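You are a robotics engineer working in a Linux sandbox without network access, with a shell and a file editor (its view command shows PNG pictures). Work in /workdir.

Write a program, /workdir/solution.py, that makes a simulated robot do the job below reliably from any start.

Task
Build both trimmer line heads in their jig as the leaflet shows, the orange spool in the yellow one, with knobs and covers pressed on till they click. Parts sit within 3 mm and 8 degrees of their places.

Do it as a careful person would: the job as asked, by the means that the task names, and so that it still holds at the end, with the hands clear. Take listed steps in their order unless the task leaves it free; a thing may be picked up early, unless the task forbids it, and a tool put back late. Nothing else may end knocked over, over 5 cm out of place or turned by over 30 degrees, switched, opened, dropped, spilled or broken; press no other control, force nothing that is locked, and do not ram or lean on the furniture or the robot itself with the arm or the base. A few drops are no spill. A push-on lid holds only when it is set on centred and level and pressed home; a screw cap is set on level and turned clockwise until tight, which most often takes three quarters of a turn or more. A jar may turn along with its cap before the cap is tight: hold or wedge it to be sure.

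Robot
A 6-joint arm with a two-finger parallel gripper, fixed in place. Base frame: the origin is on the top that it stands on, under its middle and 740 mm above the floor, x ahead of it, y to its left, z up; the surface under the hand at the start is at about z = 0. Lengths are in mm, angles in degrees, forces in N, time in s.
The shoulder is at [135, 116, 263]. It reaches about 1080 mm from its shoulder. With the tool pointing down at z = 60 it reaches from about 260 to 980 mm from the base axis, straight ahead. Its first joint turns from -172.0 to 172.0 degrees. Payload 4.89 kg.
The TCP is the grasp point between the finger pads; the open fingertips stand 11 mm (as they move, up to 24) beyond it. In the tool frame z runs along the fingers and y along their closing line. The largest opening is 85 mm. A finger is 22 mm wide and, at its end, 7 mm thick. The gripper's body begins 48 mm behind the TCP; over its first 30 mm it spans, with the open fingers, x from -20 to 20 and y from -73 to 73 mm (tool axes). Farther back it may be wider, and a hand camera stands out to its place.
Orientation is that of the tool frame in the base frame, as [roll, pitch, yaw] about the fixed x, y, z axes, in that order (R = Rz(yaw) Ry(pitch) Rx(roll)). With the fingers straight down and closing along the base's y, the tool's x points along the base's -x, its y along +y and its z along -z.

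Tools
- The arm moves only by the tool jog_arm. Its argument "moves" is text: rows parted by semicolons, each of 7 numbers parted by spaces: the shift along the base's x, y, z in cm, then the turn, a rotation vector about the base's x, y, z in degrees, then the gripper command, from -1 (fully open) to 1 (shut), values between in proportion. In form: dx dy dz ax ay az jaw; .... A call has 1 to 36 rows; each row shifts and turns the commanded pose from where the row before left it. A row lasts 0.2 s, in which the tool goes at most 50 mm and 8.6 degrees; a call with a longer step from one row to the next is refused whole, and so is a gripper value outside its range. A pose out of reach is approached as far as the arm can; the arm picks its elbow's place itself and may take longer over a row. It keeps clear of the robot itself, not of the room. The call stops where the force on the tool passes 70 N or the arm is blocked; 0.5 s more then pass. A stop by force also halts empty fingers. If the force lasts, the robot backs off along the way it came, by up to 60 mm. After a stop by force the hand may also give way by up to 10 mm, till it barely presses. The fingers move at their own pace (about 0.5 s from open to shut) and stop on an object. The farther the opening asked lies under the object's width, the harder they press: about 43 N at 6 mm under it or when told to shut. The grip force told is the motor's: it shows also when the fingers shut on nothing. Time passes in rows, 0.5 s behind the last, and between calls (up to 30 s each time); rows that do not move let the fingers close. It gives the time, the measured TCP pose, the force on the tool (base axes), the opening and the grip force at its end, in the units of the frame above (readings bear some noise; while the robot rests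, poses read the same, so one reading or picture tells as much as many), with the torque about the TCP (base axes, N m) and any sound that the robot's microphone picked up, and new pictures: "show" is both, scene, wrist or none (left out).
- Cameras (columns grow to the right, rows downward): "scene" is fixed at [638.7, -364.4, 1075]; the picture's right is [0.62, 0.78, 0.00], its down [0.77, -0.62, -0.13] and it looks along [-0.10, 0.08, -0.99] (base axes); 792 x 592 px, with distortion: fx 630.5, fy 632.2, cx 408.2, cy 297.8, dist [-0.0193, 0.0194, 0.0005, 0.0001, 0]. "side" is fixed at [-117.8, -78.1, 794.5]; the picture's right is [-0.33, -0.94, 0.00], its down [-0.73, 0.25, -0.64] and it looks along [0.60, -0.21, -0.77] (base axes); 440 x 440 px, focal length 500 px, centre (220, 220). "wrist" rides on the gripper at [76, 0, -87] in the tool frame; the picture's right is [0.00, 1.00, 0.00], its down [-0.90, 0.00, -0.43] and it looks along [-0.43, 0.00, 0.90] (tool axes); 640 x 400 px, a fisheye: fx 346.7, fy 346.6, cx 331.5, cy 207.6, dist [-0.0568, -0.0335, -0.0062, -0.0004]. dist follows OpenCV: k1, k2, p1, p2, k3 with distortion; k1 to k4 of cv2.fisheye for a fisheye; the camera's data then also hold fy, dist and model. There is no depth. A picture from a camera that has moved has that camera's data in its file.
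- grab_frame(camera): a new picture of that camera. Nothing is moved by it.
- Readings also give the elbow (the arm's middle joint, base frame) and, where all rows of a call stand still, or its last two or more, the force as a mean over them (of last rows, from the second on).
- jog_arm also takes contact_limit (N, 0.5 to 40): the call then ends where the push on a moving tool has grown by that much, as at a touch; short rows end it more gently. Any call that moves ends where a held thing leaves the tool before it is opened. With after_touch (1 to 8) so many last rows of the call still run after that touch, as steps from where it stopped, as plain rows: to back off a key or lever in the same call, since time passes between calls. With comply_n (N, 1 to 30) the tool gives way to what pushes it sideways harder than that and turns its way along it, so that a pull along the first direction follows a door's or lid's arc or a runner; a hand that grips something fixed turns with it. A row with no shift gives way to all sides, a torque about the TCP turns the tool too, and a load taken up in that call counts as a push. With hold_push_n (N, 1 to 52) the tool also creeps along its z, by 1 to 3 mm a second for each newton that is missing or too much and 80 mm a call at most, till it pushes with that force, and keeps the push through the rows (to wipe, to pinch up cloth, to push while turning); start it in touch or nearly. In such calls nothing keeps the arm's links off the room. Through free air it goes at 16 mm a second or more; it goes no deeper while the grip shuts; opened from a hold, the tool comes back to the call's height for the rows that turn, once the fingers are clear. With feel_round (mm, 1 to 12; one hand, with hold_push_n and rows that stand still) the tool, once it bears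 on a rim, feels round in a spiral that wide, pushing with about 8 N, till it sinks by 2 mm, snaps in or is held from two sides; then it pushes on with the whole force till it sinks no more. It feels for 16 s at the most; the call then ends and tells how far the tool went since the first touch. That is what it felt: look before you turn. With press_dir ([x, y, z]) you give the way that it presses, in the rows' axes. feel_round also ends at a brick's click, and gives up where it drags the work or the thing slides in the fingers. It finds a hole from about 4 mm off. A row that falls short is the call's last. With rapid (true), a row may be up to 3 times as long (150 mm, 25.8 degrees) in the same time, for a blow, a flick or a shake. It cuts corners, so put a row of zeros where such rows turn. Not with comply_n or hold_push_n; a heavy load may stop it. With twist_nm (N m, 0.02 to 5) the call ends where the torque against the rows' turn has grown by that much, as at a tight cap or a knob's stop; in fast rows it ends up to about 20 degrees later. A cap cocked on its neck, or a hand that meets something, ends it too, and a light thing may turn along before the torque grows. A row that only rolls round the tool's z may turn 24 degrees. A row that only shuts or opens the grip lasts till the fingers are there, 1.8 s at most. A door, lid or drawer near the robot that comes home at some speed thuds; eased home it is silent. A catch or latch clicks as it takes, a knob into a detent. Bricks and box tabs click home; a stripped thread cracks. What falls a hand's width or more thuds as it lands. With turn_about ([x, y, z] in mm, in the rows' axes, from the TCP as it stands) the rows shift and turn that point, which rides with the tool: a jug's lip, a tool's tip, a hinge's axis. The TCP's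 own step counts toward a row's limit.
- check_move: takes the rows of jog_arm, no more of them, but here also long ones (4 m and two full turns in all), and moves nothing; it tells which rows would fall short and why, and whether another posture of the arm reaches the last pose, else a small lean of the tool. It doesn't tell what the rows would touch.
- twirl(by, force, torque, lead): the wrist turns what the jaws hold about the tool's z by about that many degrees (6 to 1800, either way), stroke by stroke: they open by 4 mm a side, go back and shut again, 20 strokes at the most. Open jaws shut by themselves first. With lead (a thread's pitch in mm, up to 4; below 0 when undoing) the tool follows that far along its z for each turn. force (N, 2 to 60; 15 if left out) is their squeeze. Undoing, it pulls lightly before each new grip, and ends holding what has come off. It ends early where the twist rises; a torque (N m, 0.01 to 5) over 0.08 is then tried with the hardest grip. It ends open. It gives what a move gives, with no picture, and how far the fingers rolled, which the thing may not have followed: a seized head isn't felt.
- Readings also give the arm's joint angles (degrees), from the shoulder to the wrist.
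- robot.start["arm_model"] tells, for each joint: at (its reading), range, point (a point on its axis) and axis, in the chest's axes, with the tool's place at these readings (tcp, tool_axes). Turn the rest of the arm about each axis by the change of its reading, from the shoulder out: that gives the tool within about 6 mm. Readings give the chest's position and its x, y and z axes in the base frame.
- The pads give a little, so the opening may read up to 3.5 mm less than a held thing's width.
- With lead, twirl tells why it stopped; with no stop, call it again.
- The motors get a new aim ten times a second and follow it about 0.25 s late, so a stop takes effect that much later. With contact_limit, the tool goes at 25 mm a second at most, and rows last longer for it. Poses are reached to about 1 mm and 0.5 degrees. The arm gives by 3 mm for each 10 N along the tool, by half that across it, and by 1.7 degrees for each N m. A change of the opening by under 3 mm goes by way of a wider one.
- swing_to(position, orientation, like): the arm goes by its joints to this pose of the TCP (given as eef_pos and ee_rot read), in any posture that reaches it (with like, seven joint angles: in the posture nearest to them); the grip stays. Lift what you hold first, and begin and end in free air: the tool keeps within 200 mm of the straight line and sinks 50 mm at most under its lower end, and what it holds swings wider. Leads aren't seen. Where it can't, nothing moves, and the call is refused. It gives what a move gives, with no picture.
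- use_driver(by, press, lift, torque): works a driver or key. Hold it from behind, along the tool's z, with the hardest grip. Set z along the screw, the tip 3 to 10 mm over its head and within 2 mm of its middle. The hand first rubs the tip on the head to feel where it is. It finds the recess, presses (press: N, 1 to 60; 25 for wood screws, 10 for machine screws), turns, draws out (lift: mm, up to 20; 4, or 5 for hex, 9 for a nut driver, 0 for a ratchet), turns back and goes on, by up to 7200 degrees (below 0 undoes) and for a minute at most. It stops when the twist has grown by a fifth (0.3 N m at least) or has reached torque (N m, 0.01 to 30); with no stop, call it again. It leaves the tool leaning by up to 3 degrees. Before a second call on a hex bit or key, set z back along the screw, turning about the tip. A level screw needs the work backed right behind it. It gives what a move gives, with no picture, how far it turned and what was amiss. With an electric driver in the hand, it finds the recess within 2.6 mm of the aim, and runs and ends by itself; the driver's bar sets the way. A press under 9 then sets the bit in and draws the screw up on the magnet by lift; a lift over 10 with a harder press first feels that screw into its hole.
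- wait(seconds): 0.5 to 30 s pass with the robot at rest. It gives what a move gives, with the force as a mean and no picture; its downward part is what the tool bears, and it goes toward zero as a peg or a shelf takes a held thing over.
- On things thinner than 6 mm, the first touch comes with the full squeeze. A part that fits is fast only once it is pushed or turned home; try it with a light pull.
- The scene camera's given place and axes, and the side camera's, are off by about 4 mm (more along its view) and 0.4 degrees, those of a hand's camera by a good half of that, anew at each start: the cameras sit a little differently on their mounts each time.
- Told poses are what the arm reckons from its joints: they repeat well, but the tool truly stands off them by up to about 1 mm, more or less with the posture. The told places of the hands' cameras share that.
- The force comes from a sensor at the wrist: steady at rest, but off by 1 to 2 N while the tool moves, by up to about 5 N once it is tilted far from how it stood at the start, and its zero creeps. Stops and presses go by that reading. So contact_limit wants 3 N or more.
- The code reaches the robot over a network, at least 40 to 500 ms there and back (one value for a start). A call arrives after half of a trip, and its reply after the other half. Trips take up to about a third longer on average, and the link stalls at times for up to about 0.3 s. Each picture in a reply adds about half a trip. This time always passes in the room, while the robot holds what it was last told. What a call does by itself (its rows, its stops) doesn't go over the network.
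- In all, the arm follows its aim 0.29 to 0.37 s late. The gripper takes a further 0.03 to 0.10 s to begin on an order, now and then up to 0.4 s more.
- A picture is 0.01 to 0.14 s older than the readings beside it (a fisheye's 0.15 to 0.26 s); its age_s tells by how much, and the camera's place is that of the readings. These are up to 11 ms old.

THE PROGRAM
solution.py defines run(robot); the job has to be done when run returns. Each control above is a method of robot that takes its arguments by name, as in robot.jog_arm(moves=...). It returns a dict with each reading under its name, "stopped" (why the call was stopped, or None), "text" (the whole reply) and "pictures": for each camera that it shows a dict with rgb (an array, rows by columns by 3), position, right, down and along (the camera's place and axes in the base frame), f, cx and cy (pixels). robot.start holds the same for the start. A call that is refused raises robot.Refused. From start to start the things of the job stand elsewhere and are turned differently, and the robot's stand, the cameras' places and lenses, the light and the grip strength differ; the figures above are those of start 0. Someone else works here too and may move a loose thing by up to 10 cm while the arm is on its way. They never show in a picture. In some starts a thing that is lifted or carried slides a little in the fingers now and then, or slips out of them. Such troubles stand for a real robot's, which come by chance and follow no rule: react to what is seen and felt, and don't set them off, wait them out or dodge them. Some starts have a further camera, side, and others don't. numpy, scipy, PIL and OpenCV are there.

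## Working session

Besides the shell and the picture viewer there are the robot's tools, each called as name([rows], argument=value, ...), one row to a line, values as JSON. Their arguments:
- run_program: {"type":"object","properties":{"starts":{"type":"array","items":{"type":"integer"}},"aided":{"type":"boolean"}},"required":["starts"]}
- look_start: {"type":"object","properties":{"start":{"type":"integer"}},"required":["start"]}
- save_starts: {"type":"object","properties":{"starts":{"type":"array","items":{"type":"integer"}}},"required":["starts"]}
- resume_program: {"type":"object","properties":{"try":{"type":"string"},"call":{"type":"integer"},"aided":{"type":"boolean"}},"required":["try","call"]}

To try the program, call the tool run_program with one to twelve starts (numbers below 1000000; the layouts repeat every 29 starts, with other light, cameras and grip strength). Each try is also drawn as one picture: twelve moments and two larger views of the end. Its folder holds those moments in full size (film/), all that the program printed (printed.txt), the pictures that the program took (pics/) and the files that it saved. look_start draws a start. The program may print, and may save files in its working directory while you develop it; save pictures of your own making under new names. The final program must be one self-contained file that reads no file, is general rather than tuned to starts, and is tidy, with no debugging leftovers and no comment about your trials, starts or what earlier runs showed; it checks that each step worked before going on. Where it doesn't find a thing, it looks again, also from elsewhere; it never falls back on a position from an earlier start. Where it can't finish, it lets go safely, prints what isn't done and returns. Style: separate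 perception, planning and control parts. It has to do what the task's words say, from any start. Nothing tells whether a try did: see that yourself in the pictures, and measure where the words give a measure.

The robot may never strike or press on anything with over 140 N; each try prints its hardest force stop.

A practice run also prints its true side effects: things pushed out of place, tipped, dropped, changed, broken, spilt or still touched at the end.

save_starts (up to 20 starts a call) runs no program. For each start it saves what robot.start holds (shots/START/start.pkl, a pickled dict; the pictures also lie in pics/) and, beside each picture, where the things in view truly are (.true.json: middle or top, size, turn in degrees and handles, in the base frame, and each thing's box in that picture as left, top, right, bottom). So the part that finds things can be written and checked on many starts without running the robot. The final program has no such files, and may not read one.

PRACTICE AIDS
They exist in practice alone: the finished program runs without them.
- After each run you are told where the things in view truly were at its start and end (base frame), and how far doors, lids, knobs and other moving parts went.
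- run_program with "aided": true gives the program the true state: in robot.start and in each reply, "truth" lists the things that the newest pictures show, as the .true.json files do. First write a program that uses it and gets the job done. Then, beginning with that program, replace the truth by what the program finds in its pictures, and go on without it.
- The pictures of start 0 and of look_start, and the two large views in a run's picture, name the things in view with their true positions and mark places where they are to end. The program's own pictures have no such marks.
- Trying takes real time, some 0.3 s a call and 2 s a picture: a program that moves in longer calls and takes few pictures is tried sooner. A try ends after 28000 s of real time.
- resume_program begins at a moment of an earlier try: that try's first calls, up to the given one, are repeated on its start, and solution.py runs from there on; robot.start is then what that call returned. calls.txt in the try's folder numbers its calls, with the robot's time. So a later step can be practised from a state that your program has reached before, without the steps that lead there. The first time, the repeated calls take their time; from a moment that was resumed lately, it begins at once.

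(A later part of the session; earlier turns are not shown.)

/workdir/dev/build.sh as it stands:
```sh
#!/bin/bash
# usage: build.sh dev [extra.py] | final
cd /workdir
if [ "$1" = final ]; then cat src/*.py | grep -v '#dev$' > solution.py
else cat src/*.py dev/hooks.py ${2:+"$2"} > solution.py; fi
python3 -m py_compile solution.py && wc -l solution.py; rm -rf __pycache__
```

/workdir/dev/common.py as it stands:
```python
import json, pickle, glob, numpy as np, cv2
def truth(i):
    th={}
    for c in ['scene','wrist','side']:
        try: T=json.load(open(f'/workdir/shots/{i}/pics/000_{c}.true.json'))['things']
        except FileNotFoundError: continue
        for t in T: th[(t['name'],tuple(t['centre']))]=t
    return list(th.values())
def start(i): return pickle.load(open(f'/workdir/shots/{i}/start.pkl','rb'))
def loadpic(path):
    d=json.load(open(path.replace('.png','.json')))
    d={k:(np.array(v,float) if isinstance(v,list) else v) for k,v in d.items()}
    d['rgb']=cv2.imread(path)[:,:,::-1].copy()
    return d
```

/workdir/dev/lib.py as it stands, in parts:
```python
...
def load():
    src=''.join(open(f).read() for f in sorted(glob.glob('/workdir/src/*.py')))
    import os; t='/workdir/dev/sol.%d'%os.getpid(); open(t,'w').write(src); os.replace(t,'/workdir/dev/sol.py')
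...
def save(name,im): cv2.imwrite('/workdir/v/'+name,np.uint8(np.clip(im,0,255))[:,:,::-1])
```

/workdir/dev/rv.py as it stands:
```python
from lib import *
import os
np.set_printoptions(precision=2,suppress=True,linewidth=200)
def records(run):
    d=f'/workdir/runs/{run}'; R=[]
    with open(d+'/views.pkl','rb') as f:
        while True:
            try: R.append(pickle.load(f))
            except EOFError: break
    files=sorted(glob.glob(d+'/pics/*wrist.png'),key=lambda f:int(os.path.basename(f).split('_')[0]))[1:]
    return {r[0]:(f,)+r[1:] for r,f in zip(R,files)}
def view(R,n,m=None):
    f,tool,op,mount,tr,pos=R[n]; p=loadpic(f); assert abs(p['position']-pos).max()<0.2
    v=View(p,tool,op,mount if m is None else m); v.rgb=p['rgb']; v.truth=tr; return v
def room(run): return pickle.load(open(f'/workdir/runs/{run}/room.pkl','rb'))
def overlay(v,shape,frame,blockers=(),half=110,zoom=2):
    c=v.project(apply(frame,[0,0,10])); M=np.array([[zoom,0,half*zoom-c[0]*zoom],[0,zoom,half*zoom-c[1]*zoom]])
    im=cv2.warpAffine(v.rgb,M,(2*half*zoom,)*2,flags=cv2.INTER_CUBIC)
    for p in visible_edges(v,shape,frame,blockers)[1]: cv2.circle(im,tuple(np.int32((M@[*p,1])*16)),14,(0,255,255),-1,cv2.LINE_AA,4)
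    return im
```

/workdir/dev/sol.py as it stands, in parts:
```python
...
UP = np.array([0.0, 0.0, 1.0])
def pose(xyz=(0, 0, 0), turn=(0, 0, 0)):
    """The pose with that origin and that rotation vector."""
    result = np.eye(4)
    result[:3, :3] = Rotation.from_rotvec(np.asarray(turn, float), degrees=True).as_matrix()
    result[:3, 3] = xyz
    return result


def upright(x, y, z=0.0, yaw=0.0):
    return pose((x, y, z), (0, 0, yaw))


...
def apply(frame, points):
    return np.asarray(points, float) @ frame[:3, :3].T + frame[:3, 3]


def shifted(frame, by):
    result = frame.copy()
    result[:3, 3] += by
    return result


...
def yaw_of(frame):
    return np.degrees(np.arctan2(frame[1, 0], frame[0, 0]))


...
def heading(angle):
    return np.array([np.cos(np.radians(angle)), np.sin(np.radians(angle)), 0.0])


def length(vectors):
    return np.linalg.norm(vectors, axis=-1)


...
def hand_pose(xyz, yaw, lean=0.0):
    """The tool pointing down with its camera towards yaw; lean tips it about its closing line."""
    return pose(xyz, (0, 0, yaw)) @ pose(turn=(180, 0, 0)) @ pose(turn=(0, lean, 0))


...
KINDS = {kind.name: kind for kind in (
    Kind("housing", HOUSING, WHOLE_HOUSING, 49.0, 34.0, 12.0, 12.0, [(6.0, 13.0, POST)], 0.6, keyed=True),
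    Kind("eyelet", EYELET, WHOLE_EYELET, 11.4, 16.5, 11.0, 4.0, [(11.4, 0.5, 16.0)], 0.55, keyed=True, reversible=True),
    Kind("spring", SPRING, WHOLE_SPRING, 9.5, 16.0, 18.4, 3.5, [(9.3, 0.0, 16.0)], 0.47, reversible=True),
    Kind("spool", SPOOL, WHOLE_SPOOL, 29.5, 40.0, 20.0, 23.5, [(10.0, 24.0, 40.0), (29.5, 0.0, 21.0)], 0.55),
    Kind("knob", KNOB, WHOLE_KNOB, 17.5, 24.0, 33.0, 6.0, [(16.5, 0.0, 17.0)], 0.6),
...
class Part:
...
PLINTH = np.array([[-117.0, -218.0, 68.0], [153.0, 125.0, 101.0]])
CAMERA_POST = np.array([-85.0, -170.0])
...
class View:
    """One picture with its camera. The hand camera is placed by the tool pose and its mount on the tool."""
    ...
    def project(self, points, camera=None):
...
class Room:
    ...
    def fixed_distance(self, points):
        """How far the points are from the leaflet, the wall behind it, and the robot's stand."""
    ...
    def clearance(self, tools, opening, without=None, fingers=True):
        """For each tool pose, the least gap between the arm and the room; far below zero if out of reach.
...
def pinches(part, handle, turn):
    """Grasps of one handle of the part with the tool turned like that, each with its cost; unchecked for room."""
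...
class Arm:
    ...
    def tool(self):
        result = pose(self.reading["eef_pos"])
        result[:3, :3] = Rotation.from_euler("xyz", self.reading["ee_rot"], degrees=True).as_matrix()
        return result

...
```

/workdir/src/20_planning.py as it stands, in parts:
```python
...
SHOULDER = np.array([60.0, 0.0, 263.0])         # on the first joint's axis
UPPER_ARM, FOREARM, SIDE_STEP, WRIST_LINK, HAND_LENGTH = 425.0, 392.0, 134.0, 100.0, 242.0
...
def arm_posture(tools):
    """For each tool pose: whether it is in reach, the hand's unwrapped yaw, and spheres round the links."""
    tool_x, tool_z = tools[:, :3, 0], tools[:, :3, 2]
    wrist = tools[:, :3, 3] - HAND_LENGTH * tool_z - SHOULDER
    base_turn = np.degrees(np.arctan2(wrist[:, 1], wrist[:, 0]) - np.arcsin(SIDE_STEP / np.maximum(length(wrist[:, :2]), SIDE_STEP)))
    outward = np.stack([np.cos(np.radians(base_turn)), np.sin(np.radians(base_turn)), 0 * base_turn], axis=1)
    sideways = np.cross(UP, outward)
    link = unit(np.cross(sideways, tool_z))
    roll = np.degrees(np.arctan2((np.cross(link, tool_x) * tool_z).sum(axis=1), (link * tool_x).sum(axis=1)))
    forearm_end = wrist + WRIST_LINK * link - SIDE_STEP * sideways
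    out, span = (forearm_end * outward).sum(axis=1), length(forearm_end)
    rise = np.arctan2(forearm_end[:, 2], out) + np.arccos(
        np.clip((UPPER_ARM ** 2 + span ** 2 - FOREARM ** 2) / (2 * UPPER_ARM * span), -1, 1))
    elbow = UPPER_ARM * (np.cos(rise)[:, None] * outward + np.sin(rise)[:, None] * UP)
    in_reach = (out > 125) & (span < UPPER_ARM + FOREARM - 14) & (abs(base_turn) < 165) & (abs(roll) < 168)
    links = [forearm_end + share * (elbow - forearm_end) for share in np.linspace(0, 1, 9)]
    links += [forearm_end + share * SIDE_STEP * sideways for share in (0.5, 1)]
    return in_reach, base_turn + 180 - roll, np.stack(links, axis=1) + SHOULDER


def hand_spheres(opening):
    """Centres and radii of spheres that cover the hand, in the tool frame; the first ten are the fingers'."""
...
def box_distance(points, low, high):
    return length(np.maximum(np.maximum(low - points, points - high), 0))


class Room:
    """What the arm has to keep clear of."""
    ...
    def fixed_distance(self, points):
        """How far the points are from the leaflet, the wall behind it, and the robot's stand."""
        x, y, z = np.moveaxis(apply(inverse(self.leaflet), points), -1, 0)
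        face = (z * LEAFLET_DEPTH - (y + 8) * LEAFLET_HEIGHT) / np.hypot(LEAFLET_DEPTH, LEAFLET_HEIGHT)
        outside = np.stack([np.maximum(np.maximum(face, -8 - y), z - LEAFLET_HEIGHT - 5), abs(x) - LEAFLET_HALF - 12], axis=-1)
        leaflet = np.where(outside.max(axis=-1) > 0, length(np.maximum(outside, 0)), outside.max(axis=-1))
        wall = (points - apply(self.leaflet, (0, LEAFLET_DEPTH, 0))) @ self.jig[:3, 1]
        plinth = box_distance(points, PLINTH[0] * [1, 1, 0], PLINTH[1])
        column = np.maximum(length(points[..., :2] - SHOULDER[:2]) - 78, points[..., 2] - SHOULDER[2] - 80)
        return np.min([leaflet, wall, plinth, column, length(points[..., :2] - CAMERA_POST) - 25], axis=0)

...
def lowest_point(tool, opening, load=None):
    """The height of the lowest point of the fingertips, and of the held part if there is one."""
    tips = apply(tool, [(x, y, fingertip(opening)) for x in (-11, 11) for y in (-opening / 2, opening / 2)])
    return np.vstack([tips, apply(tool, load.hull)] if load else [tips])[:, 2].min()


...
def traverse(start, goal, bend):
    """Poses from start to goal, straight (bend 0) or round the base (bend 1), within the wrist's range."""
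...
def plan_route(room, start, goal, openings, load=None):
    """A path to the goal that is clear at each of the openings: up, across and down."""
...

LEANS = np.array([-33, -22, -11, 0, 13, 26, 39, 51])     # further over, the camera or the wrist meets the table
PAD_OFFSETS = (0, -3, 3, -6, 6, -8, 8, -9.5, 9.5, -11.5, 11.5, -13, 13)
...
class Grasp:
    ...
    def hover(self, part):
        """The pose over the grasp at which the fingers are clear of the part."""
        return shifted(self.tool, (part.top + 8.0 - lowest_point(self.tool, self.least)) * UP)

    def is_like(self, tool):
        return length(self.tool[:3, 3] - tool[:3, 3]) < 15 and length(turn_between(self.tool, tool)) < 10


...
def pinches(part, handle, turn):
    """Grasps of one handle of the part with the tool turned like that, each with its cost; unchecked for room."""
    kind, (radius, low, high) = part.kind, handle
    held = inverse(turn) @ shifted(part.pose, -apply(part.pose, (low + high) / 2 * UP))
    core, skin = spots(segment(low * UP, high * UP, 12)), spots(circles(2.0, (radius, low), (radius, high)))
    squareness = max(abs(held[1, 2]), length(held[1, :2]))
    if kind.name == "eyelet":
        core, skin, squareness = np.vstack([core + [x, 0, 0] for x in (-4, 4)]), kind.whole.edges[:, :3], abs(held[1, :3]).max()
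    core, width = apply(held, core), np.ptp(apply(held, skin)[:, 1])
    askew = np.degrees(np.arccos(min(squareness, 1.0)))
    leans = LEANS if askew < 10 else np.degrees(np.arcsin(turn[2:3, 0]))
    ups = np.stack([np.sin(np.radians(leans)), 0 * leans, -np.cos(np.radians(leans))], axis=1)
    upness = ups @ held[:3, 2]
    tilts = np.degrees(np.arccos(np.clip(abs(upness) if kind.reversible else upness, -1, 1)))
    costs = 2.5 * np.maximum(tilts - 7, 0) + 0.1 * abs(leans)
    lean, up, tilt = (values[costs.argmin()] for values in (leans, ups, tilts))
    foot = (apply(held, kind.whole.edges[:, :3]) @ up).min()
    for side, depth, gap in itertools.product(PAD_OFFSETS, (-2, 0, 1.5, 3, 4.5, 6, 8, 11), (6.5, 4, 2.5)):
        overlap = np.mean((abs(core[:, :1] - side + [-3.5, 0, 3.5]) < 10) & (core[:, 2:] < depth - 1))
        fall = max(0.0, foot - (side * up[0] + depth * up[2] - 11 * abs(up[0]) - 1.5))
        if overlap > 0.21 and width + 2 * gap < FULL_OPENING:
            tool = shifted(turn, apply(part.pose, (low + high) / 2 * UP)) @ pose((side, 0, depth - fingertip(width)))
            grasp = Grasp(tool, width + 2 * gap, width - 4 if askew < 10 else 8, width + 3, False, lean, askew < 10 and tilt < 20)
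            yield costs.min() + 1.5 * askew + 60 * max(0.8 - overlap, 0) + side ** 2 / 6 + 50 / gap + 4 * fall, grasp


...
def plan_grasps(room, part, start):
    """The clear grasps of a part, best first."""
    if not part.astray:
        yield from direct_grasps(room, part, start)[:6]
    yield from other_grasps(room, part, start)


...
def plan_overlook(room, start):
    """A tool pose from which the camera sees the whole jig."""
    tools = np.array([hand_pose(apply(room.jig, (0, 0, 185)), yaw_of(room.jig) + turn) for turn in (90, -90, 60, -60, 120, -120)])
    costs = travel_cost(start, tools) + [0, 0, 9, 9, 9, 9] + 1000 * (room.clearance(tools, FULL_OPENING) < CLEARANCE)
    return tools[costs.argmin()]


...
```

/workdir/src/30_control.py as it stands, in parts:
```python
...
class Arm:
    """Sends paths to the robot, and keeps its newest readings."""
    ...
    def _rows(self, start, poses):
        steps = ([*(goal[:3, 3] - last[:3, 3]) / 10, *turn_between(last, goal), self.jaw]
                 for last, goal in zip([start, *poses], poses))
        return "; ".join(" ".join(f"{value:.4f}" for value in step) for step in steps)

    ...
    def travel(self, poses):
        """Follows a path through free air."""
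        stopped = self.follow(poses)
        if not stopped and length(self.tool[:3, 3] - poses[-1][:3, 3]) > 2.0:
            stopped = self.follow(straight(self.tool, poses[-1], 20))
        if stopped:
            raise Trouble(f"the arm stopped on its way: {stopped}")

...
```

```bash
cd /workdir/dev && cat lib.py | head -40; python3 - <<'EOF'
from lib import *
ims=[]
for s,c in ((38,'side'),(10,'side'),(39,'side'),(35,'side'),(25,'side'),(37,'side')):
    d=pickle.load(open(f'/workdir/shots/{s}/start.pkl','rb')); p=d['pictures'][c]; v=View(p); im=p['rgb'].copy()
    for z in range(100,1300,100):
        for dx in (-25,25):
            q=v.project(np.array([-85,-170,z])+dx*np.array(p['right'])); cv2.circle(im,tuple(np.int32(q)),1,(255,0,0),-1)
    im=cv2.resize(im,(426,426*im.shape[0]//im.shape[1])); im=np.pad(im,((0,426-im.shape[0]),(0,0),(0,0))); ims.append(im)
save('a.png',np.vstack([np.hstack(ims[:3]),np.hstack(ims[3:])]))
EOF
```

```text
import glob,sys,types
def load():
    src=''.join(open(f).read() for f in sorted(glob.glob('/workdir/src/*.py')))
    import os; t='/workdir/dev/sol.%d'%os.getpid(); open(t,'w').write(src); os.replace(t,'/workdir/dev/sol.py')
load()
from sol import *
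from common import truth,start,loadpic,json,pickle,glob
def tool_of(r):
    T=pose(r['eef_pos']); T[:3,:3]=Rotation.from_euler('xyz',r['ee_rot'],degrees=True).as_matrix(); return T
def start_views(S): return [View(p,tool_of(S),S['opening']) if n=='wrist' else View(p) for n,p in S['pictures'].items()]
def save(name,im): cv2.imwrite('/workdir/v/'+name,np.uint8(np.clip(im,0,255))[:,:,::-1])
```

View /workdir/v/a.png

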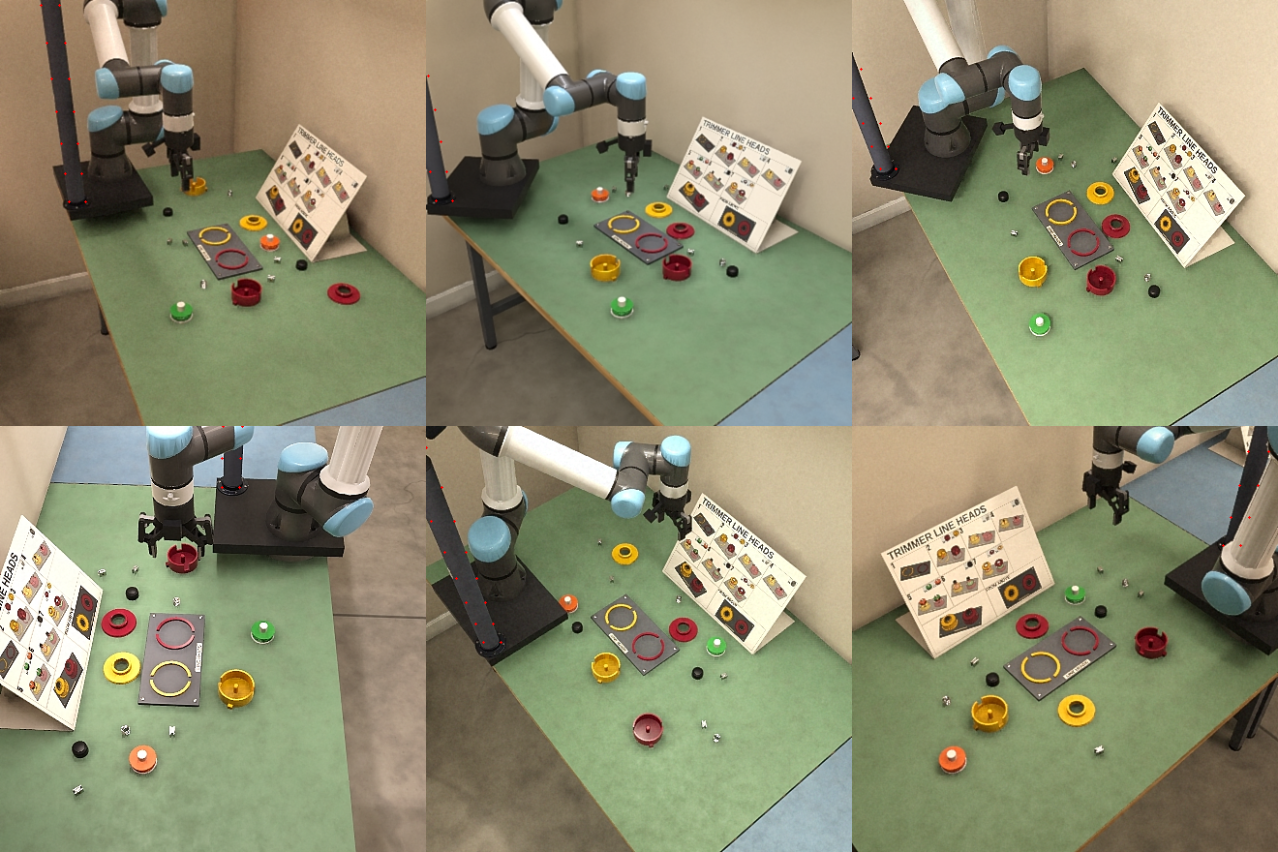

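```bash
cd /workdir && cat > dev/exp6.py <<'EOF'

def run(robot):
    arm = Arm(robot)
    S = np.array([-143.0, -300, 0])
    def ask(goal, label):
        over = shifted(goal, 60 * UP)
        poses = traverse(arm.tool, over, 1)
        poses = [arm.tool] + poses[::int(np.ceil(len(poses) / 30))] + [over, goal]
        text = robot.check_move(moves=arm._rows(poses[0], poses[1:]))["text"]
        ok, yaw, links = arm_posture(goal[None])
        d = length(links[0][:, :2] - CAMERA_POST)
        print(label, len(poses) - 1, ok, 'post dist', d.round(), '|', text[:330].replace('\n', ' '))
    for b in (-85, -90, -95, -100, -105, -110, -115, -124):
        ask(hand_pose(SHOULDER * [1, 1, 0] + 362 * heading(b) + 40 * UP, b + 180), f'down at bearing {b}')
    for lean in (39, 51, 56, 60):
        for yaw in (130, 145, 160):
            t = hand_pose((0, 0, 0), yaw, lean)
            ask(shifted(t, S + 12 * UP - 20 * t[:3, 2]), f'lean {lean} yaw {yaw}')
EOF
dev/build.sh dev dev/exp6.py
```

```text
1895 solution.py
```

run_program(starts=[47], aided=true)

```text
start 47: the program ran to its end; ended at 6 s after 20 calls; force stops 0; side effects: none; picture: runs/021_start47/film.png
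truly, at the start (base frame, mm): line eyelet middle [252.0, -876.0, 8.0], turned -157.0 degrees; line eyelet middle [393.0, -688.0, 8.0], turned -153.0 degrees; yellow housing middle [521.0, -557.0, 17.0], turned 102.0 degrees; coil spring middle [280.0, -786.0, 8.0], turned 80.0 degrees; orange line spool middle [333.0, -744.0, 20.0], turned 23.0 degrees; line eyelet middle [-123.0, -360.0, 8.0], turned -27.0 degrees; line eyelet middle [123.0, -401.0, 8.0], turned -82.0 degrees; red housing middle [302.0, -403.0, 17.0], turned -38.0 degrees; coil spring middle [-143.0, -300.0, 8.0], turned 118.0 degrees; green line spool middle [147.0, -287.0, 20.0], turned 34.0 degrees; bump knob middle [369.0, -927.0, 12.0], turned -152.0 degrees; yellow cover middle [133.0, -656.0, 10.0], turned 90.0 degrees; bump knob middle [66.0, -441.0, 12.0], turned -45.0 degrees; red cover middle [17.0, -539.0, 10.0], turned 165.0 degrees; line head leaflet middle [-52.0, -745.0, 133.0], turned 138.0 degrees
truly, at the end (base frame, mm): line eyelet middle [252.0, -876.0, 8.0], turned -157.0 degrees; line eyelet middle [393.0, -688.0, 8.0], turned -153.0 degrees; yellow housing middle [521.0, -557.0, 17.0], turned 102.0 degrees; coil spring middle [280.0, -786.0, 8.0], turned 80.0 degrees; orange line spool middle [333.0, -744.0, 20.0], turned 23.0 degrees; line eyelet middle [-123.0, -360.0, 8.0], turned -27.0 degrees; line eyelet middle [123.0, -401.0, 8.0], turned -82.0 degrees; red housing middle [302.0, -403.0, 17.0], turned -38.0 degrees; coil spring middle [-143.0, -300.0, 8.0], turned 118.0 degrees; green line spool middle [147.0, -287.0, 20.0], turned 34.0 degrees; bump knob middle [369.0, -927.0, 12.0], turned -152.0 degrees; yellow cover middle [133.0, -656.0, 10.0], turned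 90.0 degrees; bump knob middle [66.0, -441.0, 12.0], turned -45.0 degrees; red cover middle [17.0, -539.0, 10.0], turned 165.0 degrees; line head leaflet middle [-52.0, -745.0, 133.0], turned 138.0 degrees
  93.  90.  88.  85. 157. 216.] | would fall short: row 3, 4, 5, 6, 7, 8, 9, 10, 11, 12, 13, 14, 15, 16, 17, 18 (row 3: the arm would meet the robot's body; short by 10.0 mm and 2.0 degrees; another posture of the arm reaches the last pose)
lean 51 yaw 160 18 [ True] post dist [ 74.  78.  82.  86.  92.  97. 103. 109. 115. 138. 203.] | would fall short: row 3, 4, 5, 6, 7, 8, 9, 10, 11, 12, 13, 14, 15, 16, 17, 18 (row 3: the arm would meet the robot's body; short by 16.0 mm and 3.0 degrees; no clear posture reaches the last pose from here; it does with the tool turned by [10.0, 8.0, -8.0] degrees about the base axes)
lean 56 yaw 130 18 [ True] post dist [165. 153. 142. 131. 121. 110. 100.  91.  83. 200. 249.] | would fall short: row 13, 14, 15, 16, 17, 18 (row 13: the arm would meet the robot's body; short by 10.0 mm and 2.0 degrees; another posture of the arm reaches the last pose)
lean 56 yaw 145 18 [ True] post dist [121. 118. 115. 113. 110. 107. 105. 102. 100. 169. 228.] | would fall short: row 4, 5, 6, 7, 8, 9, 10, 11, 12, 13, 14, 15, 16, 17, 18 (row 4: the arm would meet the robot's body; short by 18.0 mm and 3.0 degrees; another posture of the arm reaches the last pose)
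lean 56 yaw 160 19 [ True] post dist [ 85.  89.  94. 100. 106. 112. 119. 126. 133. 147. 213.] | would fall short: row 3, 4, 5, 6, 7, 8, 9, 10, 11, 12, 13, 14, 15, 16, 17, 18, 19 (row 3: the arm would meet the robot's body; short by 6.0 mm and 1.0 degrees; no clear posture reaches the last pose from here; it does with the tool turned by [9.0, 8.0, -9.0] degrees about the base axes)
lean 60 yaw 130 18 [ True] post dist [179. 167. 156. 144. 133. 123. 112. 103.  93. 213. 260.] | would fall short: row 13, 14, 15, 16, 17, 18 (row 13: the arm would meet the robot's body; short by 13.0 mm and 3.0 degrees; another posture of the arm reaches the last pose)
lean 60 yaw 145 18 [ True] post dist [132. 129. 126. 124. 121. 118. 116. 113. 111. 179. 236.] | would fall short: row 6, 14, 15, 16, 17, 18 (row 6: the arm would meet the robot's body; short by 13.0 mm and 3.0 degrees; another posture of the arm reaches the last pose)
lean 60 yaw 160 19 [ True] post dist [ 93.  98. 103. 110. 117. 124. 131. 139. 147. 155. 220.] | would fall short: row 4, 5, 6, 7, 8, 9, 10, 11, 12, 13, 14, 15, 16, 17, 18, 19 (row 4: the arm would meet the robot's body; short by 19.0 mm and 3.0 degrees; no clear posture reaches the last pose from here; it does with the tool turned by [9.0, 8.0, -9.0] degrees about the base axes)
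```

```bash
cd /workdir && cat runs/021_start47/printed.txt | cut -c1-420; python3 -c "
import pickle;d=pickle.load(open('shots/18/start.pkl','rb'));print(d['eef_pos'],d['ee_rot'],d['joint angles'])"; head -3 runs/020_start105/log.txt
```

```text
down at bearing -85 16 [ True] post dist [ 95.  92.  90.  90.  91.  94.  97. 103. 109. 160. 226.] | would fall short: row 5, 6, 7, 8, 9, 10, 11, 12, 13, 14, 15, 16 (row 5: the arm would meet the robot's body; short by 11.0 mm and 3.0 degrees; no clear posture reaches the last pose from here; it does with the tool turned by [-1.0, 15.0, 0.0] degrees about the base axes)
down at bearing -90 15 [ True] post dist [ 76.  73.  72.  72.  75.  79.  85.  91.  99. 141. 207.] | would fall short: row 3, 4, 5, 6, 7, 8, 9, 10, 11, 12, 13, 14, 15 (row 3: the arm would meet the robot's body; short by 6.0 mm and 2.0 degrees; no clear posture reaches the last pose from here; it does with the tool turned by [0.0, 15.0, 0.0] degrees about the base axes)
down at bearing -95 15 [ True] post dist [ 56.  54.  53.  55.  60.  66.  73.  81.  90. 122. 188.] | would fall short: row 3, 4, 5, 6, 7, 8, 9, 10, 11, 12, 13, 14, 15 (row 3: the arm would meet the robot's body; short by 18.0 mm and 6.0 degrees; no clear posture reaches the last pose from here; it does with the tool turned by [1.0, 15.0, 0.0] degrees about the base axes)
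down at bearing -100 16 [ True] post dist [ 37.  34.  35.  39.  46.  54.  64.  74.  84. 102. 169.] | would fall short: row 3, 4, 5, 6, 7, 8, 9, 10, 11, 12, 13, 14, 15, 16 (row 3: the arm would meet the robot's body; short by 22.0 mm and 8.0 degrees; no clear posture reaches the last pose from here; it does with the tool turned by [5.0, 30.0, 0.0] degrees about the base axes)
down at bearing -105 17 [ True] post dist [ 20.  15.  18.  26.  36.  47.  58.  69.  80.  83. 149.] | would fall short: row 2, 3, 4, 5, 6, 7, 8, 9, 10, 11, 12, 13, 14, 15, 16, 17 (row 2: the arm would meet the robot's body; short by 6.0 mm and 2.0 degrees; no clear posture reaches the last pose from here; it does with the tool turned by [8.0, 29.0, 0.0] degrees about the base axes)
down at bearing -110 17 [ True] post dist [ 14.   5.  11.  22.  34.  45.  57.  68.  80.  63. 130.] | would fall short: row 2, 3, 4, 5, 6, 7, 8, 9, 10, 11, 12, 13, 14, 15, 16, 17 (row 2: the arm would meet the robot's body; short by 11.0 mm and 4.0 degrees; no clear posture reaches the last pose from here)
down at bearing -115 18 [ True] post dist [ 28.  25.  26.  32.  40.  50.  60.  71.  82.  45. 111.] | would fall short: row 2, 3, 4, 5, 6, 7, 8, 9, 10, 11, 12, 13, 14, 15, 16, 17, 18 (row 2: the arm would meet the robot's body; short by 12.0 mm and 4.0 degrees; no clear posture reaches the last pose from here)
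down at bearing -124 19 [ True] post dist [62. 60. 59. 60. 64. 70. 76. 84. 93. 22. 78.] | would fall short: row 2, 3, 4, 5, 6, 7, 8, 9, 10, 11, 12, 13, 14, 15, 16, 17, 18, 19 (row 2: the arm would meet the robot's body; short by 16.0 mm and 5.0 degrees; no clear posture reaches the last pose from here)
lean 39 yaw 130 18 [ True] post dist [106.  96.  85.  75.  65.  56.  48.  42.  39. 145. 199.] | would fall short: row 3, 4, 5, 6, 7, 8, 9, 10, 11, 12, 13, 14, 15, 16, 17, 18 (row 3: the arm would meet the robot's body; short by 20.0 mm and 4.0 degrees; no clear posture reaches the last pose from here; it does with the tool turned by [6.0, 26.0, 13.0] degrees about the base axes)
lean 39 yaw 145 18 [ True] post dist [ 73.  69.  65.  62.  59.  55.  53.  50.  48. 125. 187.] | would fall short: row 3, 4, 5, 6, 7, 8, 9, 10, 11, 12, 13, 14, 15, 16, 17, 18 (row 3: the arm would meet the robot's body; short by 25.0 mm and 4.0 degrees; no clear posture reaches the last pose from here; it does with the tool turned by [9.0, 12.0, 0.0] degrees about the base axes)
lean 39 yaw 160 18 [ True] post dist [ 45.  47.  48.  51.  53.  56.  58.  61.  64. 110. 177.] | would fall short: row 2, 3, 4, 5, 6, 7, 8, 9, 10, 11, 12, 13, 14, 15, 16, 17, 18 (row 2: the arm would meet the robot's body; short by 4.0 mm and 1.0 degrees; no clear posture reaches the last pose from here; it does with the tool turned by [11.0, 7.0, -7.0] degrees about the base axes)
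lean 51 yaw 130 18 [ True] post dist [147. 136. 126. 115. 105.  95.  85.  77.  69. 184. 234.] | would fall short: row 4, 5, 6, 7, 8, 9, 10, 11, 12, 13, 14, 15, 16, 17, 18 (row 4: the arm would meet the robot's body; short by 16.0 mm and 3.0 degrees; no clear posture reaches the last pose from here; it does with the tool turned by [-6.0, 7.0, 12.0] degrees about the base axes)
lean 51 yaw 145 18 [ True] post dist [107. 104. 101.  98.  96.  93.  90.  88.  85. 157. 216.] | would fall short: row 3, 4, 5, 6, 7, 8, 9, 10, 11, 12, 13, 14, 15, 16, 17, 18 (row 3: the arm would meet the robot's body; short by 10.0 mm and 2.0 degrees; another posture of the arm reaches the last pose)
lean 51 yaw 160 18 [ True] post dist [ 74.  78.  82.  86.  92.  97. 103. 109. 115. 138. 203.] | would fall short: row 3, 4, 5, 6, 7, 8, 9, 10, 11, 12, 13, 14, 15, 16, 17, 18 (row 3: the arm would meet the robot's body; short by 16.0 mm and 3.0 degrees; no clear posture reaches the last pose from here; it does with the tool turned by [10.0, 8.0, -8.0] degrees about the base axes)
lean 56 yaw 130 18 [ True] post dist [165. 153. 142. 131. 121. 110. 100.  91.  83. 200. 249.] | would fall short: row 13, 14, 15, 16, 17, 18 (row 13: the arm would meet the robot's body; short by 10.0 mm and 2.0 degrees; another posture of the arm reaches the last pose)
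lean 56 yaw 145 18 [ True] post dist [121. 118. 115. 113. 110. 107. 105. 102. 100. 169. 228.] | would fall short: row 4, 5, 6, 7, 8, 9, 10, 11, 12, 13, 14, 15, 16, 17, 18 (row 4: the arm would meet the robot's body; short by 18.0 mm and 3.0 degrees; another posture of the arm reaches the last pose)
lean 56 yaw 160 19 [ True] post dist [ 85.  89.  94. 100. 106. 112. 119. 126. 133. 147. 213.] | would fall short: row 3, 4, 5, 6, 7, 8, 9, 10, 11, 12, 13, 14, 15, 16, 17, 18, 19 (row 3: the arm would meet the robot's body; short by 6.0 mm and 1.0 degrees; no clear posture reaches the last pose from here; it does with the tool turned by [9.0, 8.0, -9.0] degrees about the base axes)
lean 60 yaw 130 18 [ True] post dist [179. 167. 156. 144. 133. 123. 112. 103.  93. 213. 260.] | would fall short: row 13, 14, 15, 16, 17, 18 (row 13: the arm would meet the robot's body; short by 13.0 mm and 3.0 degrees; another posture of the arm reaches the last pose)
lean 60 yaw 145 18 [ True] post dist [132. 129. 126. 124. 121. 118. 116. 113. 111. 179. 236.] | would fall short: row 6, 14, 15, 16, 17, 18 (row 6: the arm would meet the robot's body; short by 13.0 mm and 3.0 degrees; another posture of the arm reaches the last pose)
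lean 60 yaw 160 19 [ True] post dist [ 93.  98. 103. 110. 117. 124. 131. 139. 147. 155. 220.] | would fall short: row 4, 5, 6, 7, 8, 9, 10, 11, 12, 13, 14, 15, 16, 17, 18, 19 (row 4: the arm would meet the robot's body; short by 19.0 mm and 3.0 degrees; no clear posture reaches the last pose from here; it does with the tool turned by [9.0, 8.0, -9.0] degrees about the base axes)
[38.7, -615.2, 260.9] [180.0, 0.0, 179.9] [-104.6, 19.7, 0.0, 94.5, 114.1, 90.0, -104.5]
   > 6.80 [238.4, -561.3, 169.8] [179.9, 0.0, -180.0] F [-1.0, -0.7, 0.9] o 85.20 0.00   
   > 8.00 [238.4, -561.7, 169.6] [180.0, 0.0, -180.0] F [-0.35, -0.29, 0.47] o 85.20 0.00   {'pic': 1}
   > 11.50 [260.6, -614.4, 48.4] [179.9, 0.1, -135.3] F [-0.3, -1.2, 1.5] o 85.20 0.00   
```

```bash
cd /workdir && cat > dev/exp6.py <<'EOF'

def run(robot):
    arm = Arm(robot)
    S = np.array([-143.0, -300, 0])
    axis = SHOULDER * [1, 1, 0]
    def spun(t, a): return pose(axis, (0, 0, a)) @ pose(-axis) @ t
    arm.travel(traverse(arm.tool, hand_pose((300, -450, 200), 180), 1))
    def ask(goal, label):
        over = shifted(goal, 25 * UP)
        poses = traverse(arm.tool, shifted(spun(over, 25), 60 * UP), 1)
        poses = [arm.tool] + poses[::int(np.ceil(len(poses) / 15))] + [spun(over, a) for a in (25, 15, 10, 6, 4, 3, 2, 1, 0)] + [goal]
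        text = robot.check_move(moves=arm._rows(poses[0], poses[1:]))["text"]
        ok, yaw, links = arm_posture(goal[None])
        d = length(links[0][:, :2] - CAMERA_POST)
        c, r = hand_spheres(31)
        low = (apply(goal, c)[10:, 2] - r[10:]).min()
        print(label, len(poses) - 1, 'post', d[[0, 4, 8]].round(), 'plinth', box_distance(links[0], *PLINTH).min().round(), 'low', low.round(), '|', text[:130].replace('\n', ' '))
    for lean in (51, 55, 58, 61):
        for yaw in (125, 132, 139, 146, 153):
            t = hand_pose((0, 0, 0), yaw, lean)
            t = shifted(t, S + 9 * UP - 20 * t[:3, 2])
            t = shifted(t, (3.5 - lowest_point(t, 18)) * UP)
            ask(t, f'lean {lean} yaw {yaw}')
EOF
dev/build.sh dev dev/exp6.py
```

```text
1900 solution.py
```

run_program(starts=[47], aided=true)

```text
start 47: the program ran to its end; ended at 10 s after 21 calls; force stops 0; side effects: none; picture: runs/022_start47/film.png
truly, at the start (base frame, mm): line eyelet middle [252.0, -876.0, 8.0], turned -157.0 degrees; line eyelet middle [393.0, -688.0, 8.0], turned -153.0 degrees; yellow housing middle [521.0, -557.0, 17.0], turned 102.0 degrees; coil spring middle [280.0, -786.0, 8.0], turned 80.0 degrees; orange line spool middle [333.0, -744.0, 20.0], turned 23.0 degrees; line eyelet middle [-123.0, -360.0, 8.0], turned -27.0 degrees; line eyelet middle [123.0, -401.0, 8.0], turned -82.0 degrees; red housing middle [302.0, -403.0, 17.0], turned -38.0 degrees; coil spring middle [-143.0, -300.0, 8.0], turned 118.0 degrees; green line spool middle [147.0, -287.0, 20.0], turned 34.0 degrees; bump knob middle [369.0, -927.0, 12.0], turned -152.0 degrees; yellow cover middle [133.0, -656.0, 10.0], turned 90.0 degrees; bump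 knob middle [66.0, -441.0, 12.0], turned -45.0 degrees; red cover middle [17.0, -539.0, 10.0], turned 165.0 degrees; line head leaflet middle [-52.0, -745.0, 133.0], turned 138.0 degrees
truly, at the end (base frame, mm): line eyelet middle [252.0, -876.0, 8.0], turned -157.0 degrees; line eyelet middle [393.0, -688.0, 8.0], turned -153.0 degrees; yellow housing middle [521.0, -557.0, 17.0], turned 102.0 degrees; coil spring middle [280.0, -786.0, 8.0], turned 80.0 degrees; orange line spool middle [333.0, -744.0, 20.0], turned 23.0 degrees; line eyelet middle [-123.0, -360.0, 8.0], turned -27.0 degrees; line eyelet middle [123.0, -401.0, 8.0], turned -82.0 degrees; red housing middle [302.0, -403.0, 17.0], turned -38.0 degrees; coil spring middle [-143.0, -300.0, 8.0], turned 118.0 degrees; green line spool middle [147.0, -287.0, 20.0], turned 34.0 degrees; bump knob middle [369.0, -927.0, 12.0], turned -152.0 degrees; yellow cover middle [133.0, -656.0, 10.0], turned 90.0 degrees; bump knob middle [66.0, -441.0, 12.0], turned -45.0 degrees; red cover middle [17.0, -539.0, 10.0], turned 165.0 degrees
yaw 132 25 post [142. 102.  69.] plinth 154.0 low 23.0 | would fall short: row 20, 21, 22, 23, 24, 25 (row 20: the arm would meet the robot's body; short by 5.0 mm and 1.0 degrees; no cle
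lean 51 yaw 139 25 post [123.  97.  76.] plinth 134.0 low 23.0 | would fall short: row 21, 22, 23, 24, 25 (row 21: the arm would meet the robot's body; short by 5.0 mm and 1.0 degrees; no clear p
lean 51 yaw 146 25 post [104.  94.  85.] plinth 114.0 low 23.0 | would fall short: row 22, 23, 24 (row 22: the arm would meet the robot's body; short by 5.0 mm and 1.0 degrees; another posture of
lean 51 yaw 153 25 post [88. 92. 97.] plinth 92.0 low 23.0 | would fall short: row 23, 24, 25 (row 23: the arm would meet the robot's body; short by 5.0 mm and 1.0 degrees; no clear posture r
lean 55 yaw 125 25 post [175. 121.  74.] plinth 175.0 low 14.0 | would fall short: row 22, 23, 24, 25 (row 22: the arm would meet the robot's body; short by 6.0 mm and 1.0 degrees; another postur
lean 55 yaw 132 25 post [156. 115.  80.] plinth 157.0 low 14.0 | would fall short: row 23, 24 (row 23: the arm would meet the robot's body; short by 6.0 mm and 1.0 degrees; another posture of the
lean 55 yaw 139 25 post [135. 109.  87.] plinth 136.0 low 14.0 | would fall short: row 24 (row 24: the arm would meet the robot's body; short by 6.0 mm and 1.0 degrees; another posture of the arm
lean 55 yaw 146 25 post [115. 106.  96.] plinth 112.0 low 14.0 | every row is in reach
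lean 55 yaw 153 25 post [ 97. 103. 110.] plinth 87.0 low 14.0 | every row is in reach
lean 58 yaw 125 25 post [186. 131.  82.] plinth 179.0 low 8.0 | would fall short: row 24 (row 24: the arm would meet the robot's body; short by 7.0 mm and 1.0 degrees; another posture of the arm
lean 58 yaw 132 25 post [166. 124.  88.] plinth 160.0 low 8.0 | every row is in reach
lean 58 yaw 139 25 post [145. 118.  95.] plinth 138.0 low 8.0 | every row is in reach
lean 58 yaw 146 25 post [124. 114. 105.] plinth 112.0 low 8.0 | every row is in reach
lean 58 yaw 153 25 post [104. 111. 119.] plinth 84.0 low 8.0 | every row is in reach
lean 61 yaw 125 25 post [197. 141.  91.] plinth 184.0 low 1.0 | every row is in reach
lean 61 yaw 132 25 post [176. 133.  96.] plinth 164.0 low 1.0 | every row is in reach
lean 61 yaw 139 25 post [154. 127. 103.] plinth 140.0 low 1.0 | every row is in reach
lean 61 yaw 146 25 post [132. 122. 113.] plinth 113.0 low 1.0 | every row is in reach
lean 61 yaw 153 25 post [111. 119. 127.] plinth 82.0 low 1.0 | every row is in reach
```

```bash
cd /workdir && cat runs/022_start47/printed.txt | cut -c1-420
```

```text
lean 51 yaw 125 25 post [161. 108.  64.] plinth 170.0 low 23.0 | would fall short: row 20, 21, 22, 23, 24, 25 (row 20: the arm would meet the robot's body; short by 10.0 mm and 2.0 degrees; no cl
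lean 51 yaw 132 25 post [142. 102.  69.] plinth 154.0 low 23.0 | would fall short: row 20, 21, 22, 23, 24, 25 (row 20: the arm would meet the robot's body; short by 5.0 mm and 1.0 degrees; no cle
lean 51 yaw 139 25 post [123.  97.  76.] plinth 134.0 low 23.0 | would fall short: row 21, 22, 23, 24, 25 (row 21: the arm would meet the robot's body; short by 5.0 mm and 1.0 degrees; no clear p
lean 51 yaw 146 25 post [104.  94.  85.] plinth 114.0 low 23.0 | would fall short: row 22, 23, 24 (row 22: the arm would meet the robot's body; short by 5.0 mm and 1.0 degrees; another posture of
lean 51 yaw 153 25 post [88. 92. 97.] plinth 92.0 low 23.0 | would fall short: row 23, 24, 25 (row 23: the arm would meet the robot's body; short by 5.0 mm and 1.0 degrees; no clear posture r
lean 55 yaw 125 25 post [175. 121.  74.] plinth 175.0 low 14.0 | would fall short: row 22, 23, 24, 25 (row 22: the arm would meet the robot's body; short by 6.0 mm and 1.0 degrees; another postur
lean 55 yaw 132 25 post [156. 115.  80.] plinth 157.0 low 14.0 | would fall short: row 23, 24 (row 23: the arm would meet the robot's body; short by 6.0 mm and 1.0 degrees; another posture of the
lean 55 yaw 139 25 post [135. 109.  87.] plinth 136.0 low 14.0 | would fall short: row 24 (row 24: the arm would meet the robot's body; short by 6.0 mm and 1.0 degrees; another posture of the arm
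lean 55 yaw 146 25 post [115. 106.  96.] plinth 112.0 low 14.0 | every row is in reach
lean 55 yaw 153 25 post [ 97. 103. 110.] plinth 87.0 low 14.0 | every row is in reach
lean 58 yaw 125 25 post [186. 131.  82.] plinth 179.0 low 8.0 | would fall short: row 24 (row 24: the arm would meet the robot's body; short by 7.0 mm and 1.0 degrees; another posture of the arm
lean 58 yaw 132 25 post [166. 124.  88.] plinth 160.0 low 8.0 | every row is in reach
lean 58 yaw 139 25 post [145. 118.  95.] plinth 138.0 low 8.0 | every row is in reach
lean 58 yaw 146 25 post [124. 114. 105.] plinth 112.0 low 8.0 | every row is in reach
lean 58 yaw 153 25 post [104. 111. 119.] plinth 84.0 low 8.0 | every row is in reach
lean 61 yaw 125 25 post [197. 141.  91.] plinth 184.0 low 1.0 | every row is in reach
lean 61 yaw 132 25 post [176. 133.  96.] plinth 164.0 low 1.0 | every row is in reach
lean 61 yaw 139 25 post [154. 127. 103.] plinth 140.0 low 1.0 | every row is in reach
lean 61 yaw 146 25 post [132. 122. 113.] plinth 113.0 low 1.0 | every row is in reach
lean 61 yaw 153 25 post [111. 119. 127.] plinth 82.0 low 1.0 | every row is in reach
```

```bash
cd /workdir && sed -i 's/LEANS = np.array(\[-33, -22, -11, 0, 13, 26, 39, 51\])  /LEANS = np.array([-33, -22, -11, 0, 13, 26, 39, 50, 57])/' src/20_planning.py && grep -n "^LEANS" src/20_planning.py && cd dev && cat > t22.py <<'EOF'
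from rv import *
import sol,time
sol.note=lambda *a: None
jig,leaf,mount=room('020_start105')
for name,xy in (('spring',(-143,-300)),('eyelet',(-123,-360)),('knob',(-143,-300)),('spool',(-143,-300)),('cover',(-130,-330)),('housing',(-130,-330)),('spring',(-160,-290)),('spring',(-110,-270))):
    R=Room(jig,leaf); part=Part(KINDS[name],'',upright(*xy,yaw=-27)); R.loose=[part,Part(KINDS['spool'],'',upright(147,-287)),Part(KINDS['knob'],'',upright(66,-441)),Part(KINDS['cover'],'',upright(17,-539))]
    start=plan_overlook(R,hand_pose((300,-450,200),180)); t0=time.time(); bad=[]; n=0
    for g in plan_grasps(R,part,start):
        if any(g.is_like(t) for t in bad): continue
        try: r=plan_route(R,start,g.hover(part),(g.opening,))
        except Trouble: bad.append(g.tool); continue
        d=length(arm_posture(np.array(r+[g.tool]))[2][:,:9,:2]-CAMERA_POST)
        print(name,xy,g.tool[:3,3].round(),round(yaw_of(g.tool)),round(np.degrees(np.arcsin(g.tool[2,0]))),g.release_lean,g.rights_it,'post',d[-1,[0,4,8]].round(),d.min().round(),'bad',len(bad),'%.1fs'%(time.time()-t0)); n+=1; bad.append(g.tool)
        if n>2: break
    if not n: print(name,xy,'none',len(bad),time.time()-t0)
EOF
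python3 t22.py
```

```text
202:LEANS = np.array([-33, -22, -11, 0, 13, 26, 39, 50, 57])   # further over, the camera or the wrist meets the table
spring (-143, -300) [-126. -307.   24.] 158 57 50 True post [ 93. 110. 129.] 91.0 bad 13 5.1s
eyelet (-123, -360) [-111. -366.   24.] 153 57 50 True post [168. 147. 128.] 102.0 bad 2 1.2s
eyelet (-123, -360) [-108. -365.   25.] 160 50 50 True post [133. 126. 119.] 92.0 bad 4 1.5s
eyelet (-123, -360) [-110. -363.   24.] 168 57 57.00000000000003 False post [125. 140. 155.] 116.0 bad 9 2.8s
knob (-143, -300) [-126. -307.   24.] 158 57 50 True post [ 93. 109. 129.] 92.0 bad 13 5.9s
spool (-143, -300) [-127. -307.   22.] 158 57 50 True post [ 92. 110. 131.] 92.0 bad 26 15.4s
cover (-130, -330) [-117. -338.   23.] 150 57 50 True post [145. 131. 118.] 92.0 bad 6 2.9s
housing (-130, -330) [-118. -333.   44.] 165 57 50 True post [103. 117. 132.] 103.0 bad 8 6.9s
spring (-160, -290) none 17 9.605163097381592
spring (-110, -270) [ -98. -275.   24.] 158 57 50 True post [ 90. 109. 137.] 90.0 bad 2 0.9s
```

```bash
cd /workdir && python3 - <<'EOF'
def sub(path, old, new):
    s=open(path).read(); assert s.count(old)==1, (path, old, s.count(old)); open(path,'w').write(s.replace(old,new))
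L='src/20_planning.py'
sub(L,'''    in_reach = (out > 125) & (span < UPPER_ARM + FOREARM - 14) & (abs(base_turn) < 165) & (abs(roll) < 168)
''','''    in_reach = (out > 125) & (span < UPPER_ARM + FOREARM - 14) & (abs(roll) < 168)
    in_reach &= (base_turn > -130) & (base_turn < 165)      # the arm cannot pass the post
''')
sub(L,'''costs = 2.5 * np.maximum(tilts - 7, 0) + 0.1 * abs(leans)''','''costs = 2.5 * np.maximum(tilts - 7, 0) + 0.15 * tilts + 0.1 * abs(leans)''')
sub(L,'''length(points[..., :2] - CAMERA_POST) - 25]''','''length(points[..., :2] - CAMERA_POST) - 29]''')
EOF
cd dev; python3 t22.py; python3 t18.py 48 | tail -5
```

```text
spring (-143, -300) none 0 0.9558172225952148
eyelet (-123, -360) [-111. -366.   24.] 153 57 57 True post [168. 147. 128.] 102.0 bad 0 0.5s
eyelet (-123, -360) [-112. -362.   25.] 168 50 50.00000000000002 False post [111. 120. 129.] 95.0 bad 1 0.6s
eyelet (-123, -360) [-109. -372.   24.] 138 57 57.00000000000001 False post [219. 164. 116.] 95.0 bad 2 0.9s
knob (-143, -300) none 0 0.949383020401001
spool (-143, -300) none 0 1.5683035850524902
cover (-130, -330) [-116. -336.   23.] 158 57 57 True post [124. 128. 131.] 100.0 bad 0 0.7s
housing (-130, -330) [-118. -333.   44.] 165 57 57 True post [103. 117. 132.] 103.0 bad 0 1.1s
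spring (-160, -290) none 0 0.8460371494293213
spring (-110, -270) [ -93. -277.   24.] 158 57 57 True post [ 95. 112. 138.] 95.0 bad 0 0.5s
found 47 of 48 max time 14
eyelet cup (0, 90, 0) 24 None 14
```

```bash
cd /workdir/dev && cat > t23.py <<'EOF'
from rv import *
import sol,time
sol.note=lambda *a: None
jig,leaf,mount=room('020_start105')
R=Room(jig,leaf); part=Part(KINDS['spring'],'',upright(-143,-300,yaw=-27)); R.loose=[part,Part(KINDS['spool'],'',upright(147,-287)),Part(KINDS['knob'],'',upright(66,-441)),Part(KINDS['cover'],'',upright(17,-539))]
for yaw in (135,142.5,150,157.5):
    turn=hand_pose((0,0,0),yaw,57)
    G=sorted(pinches(part,part.kind.handles[0],turn),key=lambda o:o[0])
    G=[g for g in G if lowest_point(g[1].tool,18)>1.3]
    for c,g in G[:3]:
        ok,_,links=arm_posture(g.tool[None]); cc,r=hand_spheres(g.opening); P=apply(g.tool,cc)
        print(yaw,round(c),g.tool[:3,3].round(),ok,R.clearance([g.tool],g.opening,fingers=False).round(),length(links[0,:,:2]-CAMERA_POST).round()[[0,4,8]],(R.fixed_distance(P)-r).round(),(R.fixed_distance(links)-60).min())
EOF
python3 t23.py
```

```text
135 25 [-134. -309.   24.] [ True] [-1.] [150. 117.  88.] [ 64.  60.  60.  63.  73.  98.  96.  98. 107. 132.  98. 112. 137. 157. 155.  99. 119. 135.] -1.1089870509189268
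135 27 [-133. -310.   25.] [ True] [-1.] [151. 117.  88.] [ 64.  61.  61.  64.  74.  99.  96.  99. 107. 131.  99. 113. 138. 157. 156. 100. 120. 135.] -1.124520867239852
135 30 [-134. -309.   24.] [ True] [-1.] [150. 117.  88.] [ 66.  62.  62.  64.  73.  96.  94.  96. 104. 132.  98. 112. 137. 157. 155.  99. 119. 135.] -1.1089870509189268
142.5 25 [-132. -308.   24.] [ True] [8.] [128. 112.  97.] [ 62.  60.  57.  58.  62.  99.  97.  98. 106. 134.  90. 101. 123. 146. 159.  95. 111. 131.] 8.059386260336382
142.5 27 [-131. -309.   25.] [ True] [8.] [129. 112.  97.] [ 63.  60.  58.  58.  63. 100.  98.  99. 106. 134.  91. 102. 124. 147. 159.  96. 112. 132.] 7.895583675110814
142.5 30 [-132. -308.   24.] [ True] [8.] [128. 112.  97.] [ 64.  62.  59.  59.  63.  97.  95.  96. 103. 135.  90. 101. 123. 146. 159.  95. 111. 131.] 8.059386260336382
150 25 [-131. -307.   24.] [ True] [8.] [106. 108. 110.] [ 61.  60.  55.  53.  52. 100.  99.  98. 104. 133.  82.  90. 108. 126. 136.  89. 102. 118.] 17.401930937974612
150 27 [-130. -307.   25.] [ True] [8.] [108. 109. 110.] [ 62.  60.  56.  53.  52. 100.  99.  99. 105. 134.  83.  90. 108. 127. 137.  90. 103. 118.] 18.570010331419283
150 30 [-131. -307.   24.] [ True] [8.] [106. 108. 110.] [ 63.  62.  57.  55.  52.  97.  96.  96. 102. 133.  82.  90. 108. 126. 136.  89. 102. 118.] 17.401930937974612
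157.5 25 [-131. -305.   24.] [ True] [-0.] [ 89. 107. 129.] [ 60.  60.  53.  48.  41. 100. 100.  98. 102. 129.  73.  77.  91. 106. 112.  84.  92. 103.] -0.3195836167444952
157.5 27 [-130. -306.   25.] [ True] [1.] [ 90. 107. 128.] [ 61.  60.  53.  49.  42. 100. 100.  98. 102. 129.  74.  78.  92. 106. 112.  85.  93. 104.] 0.7296424454092261
157.5 30 [-131. -305.   24.] [ True] [-0.] [ 89. 107. 129.] [ 63.  62.  55.  50.  42.  97.  97.  95. 100. 128.  73.  77.  91. 106. 112.  84.  92. 103.] -0.3195836167444952
```

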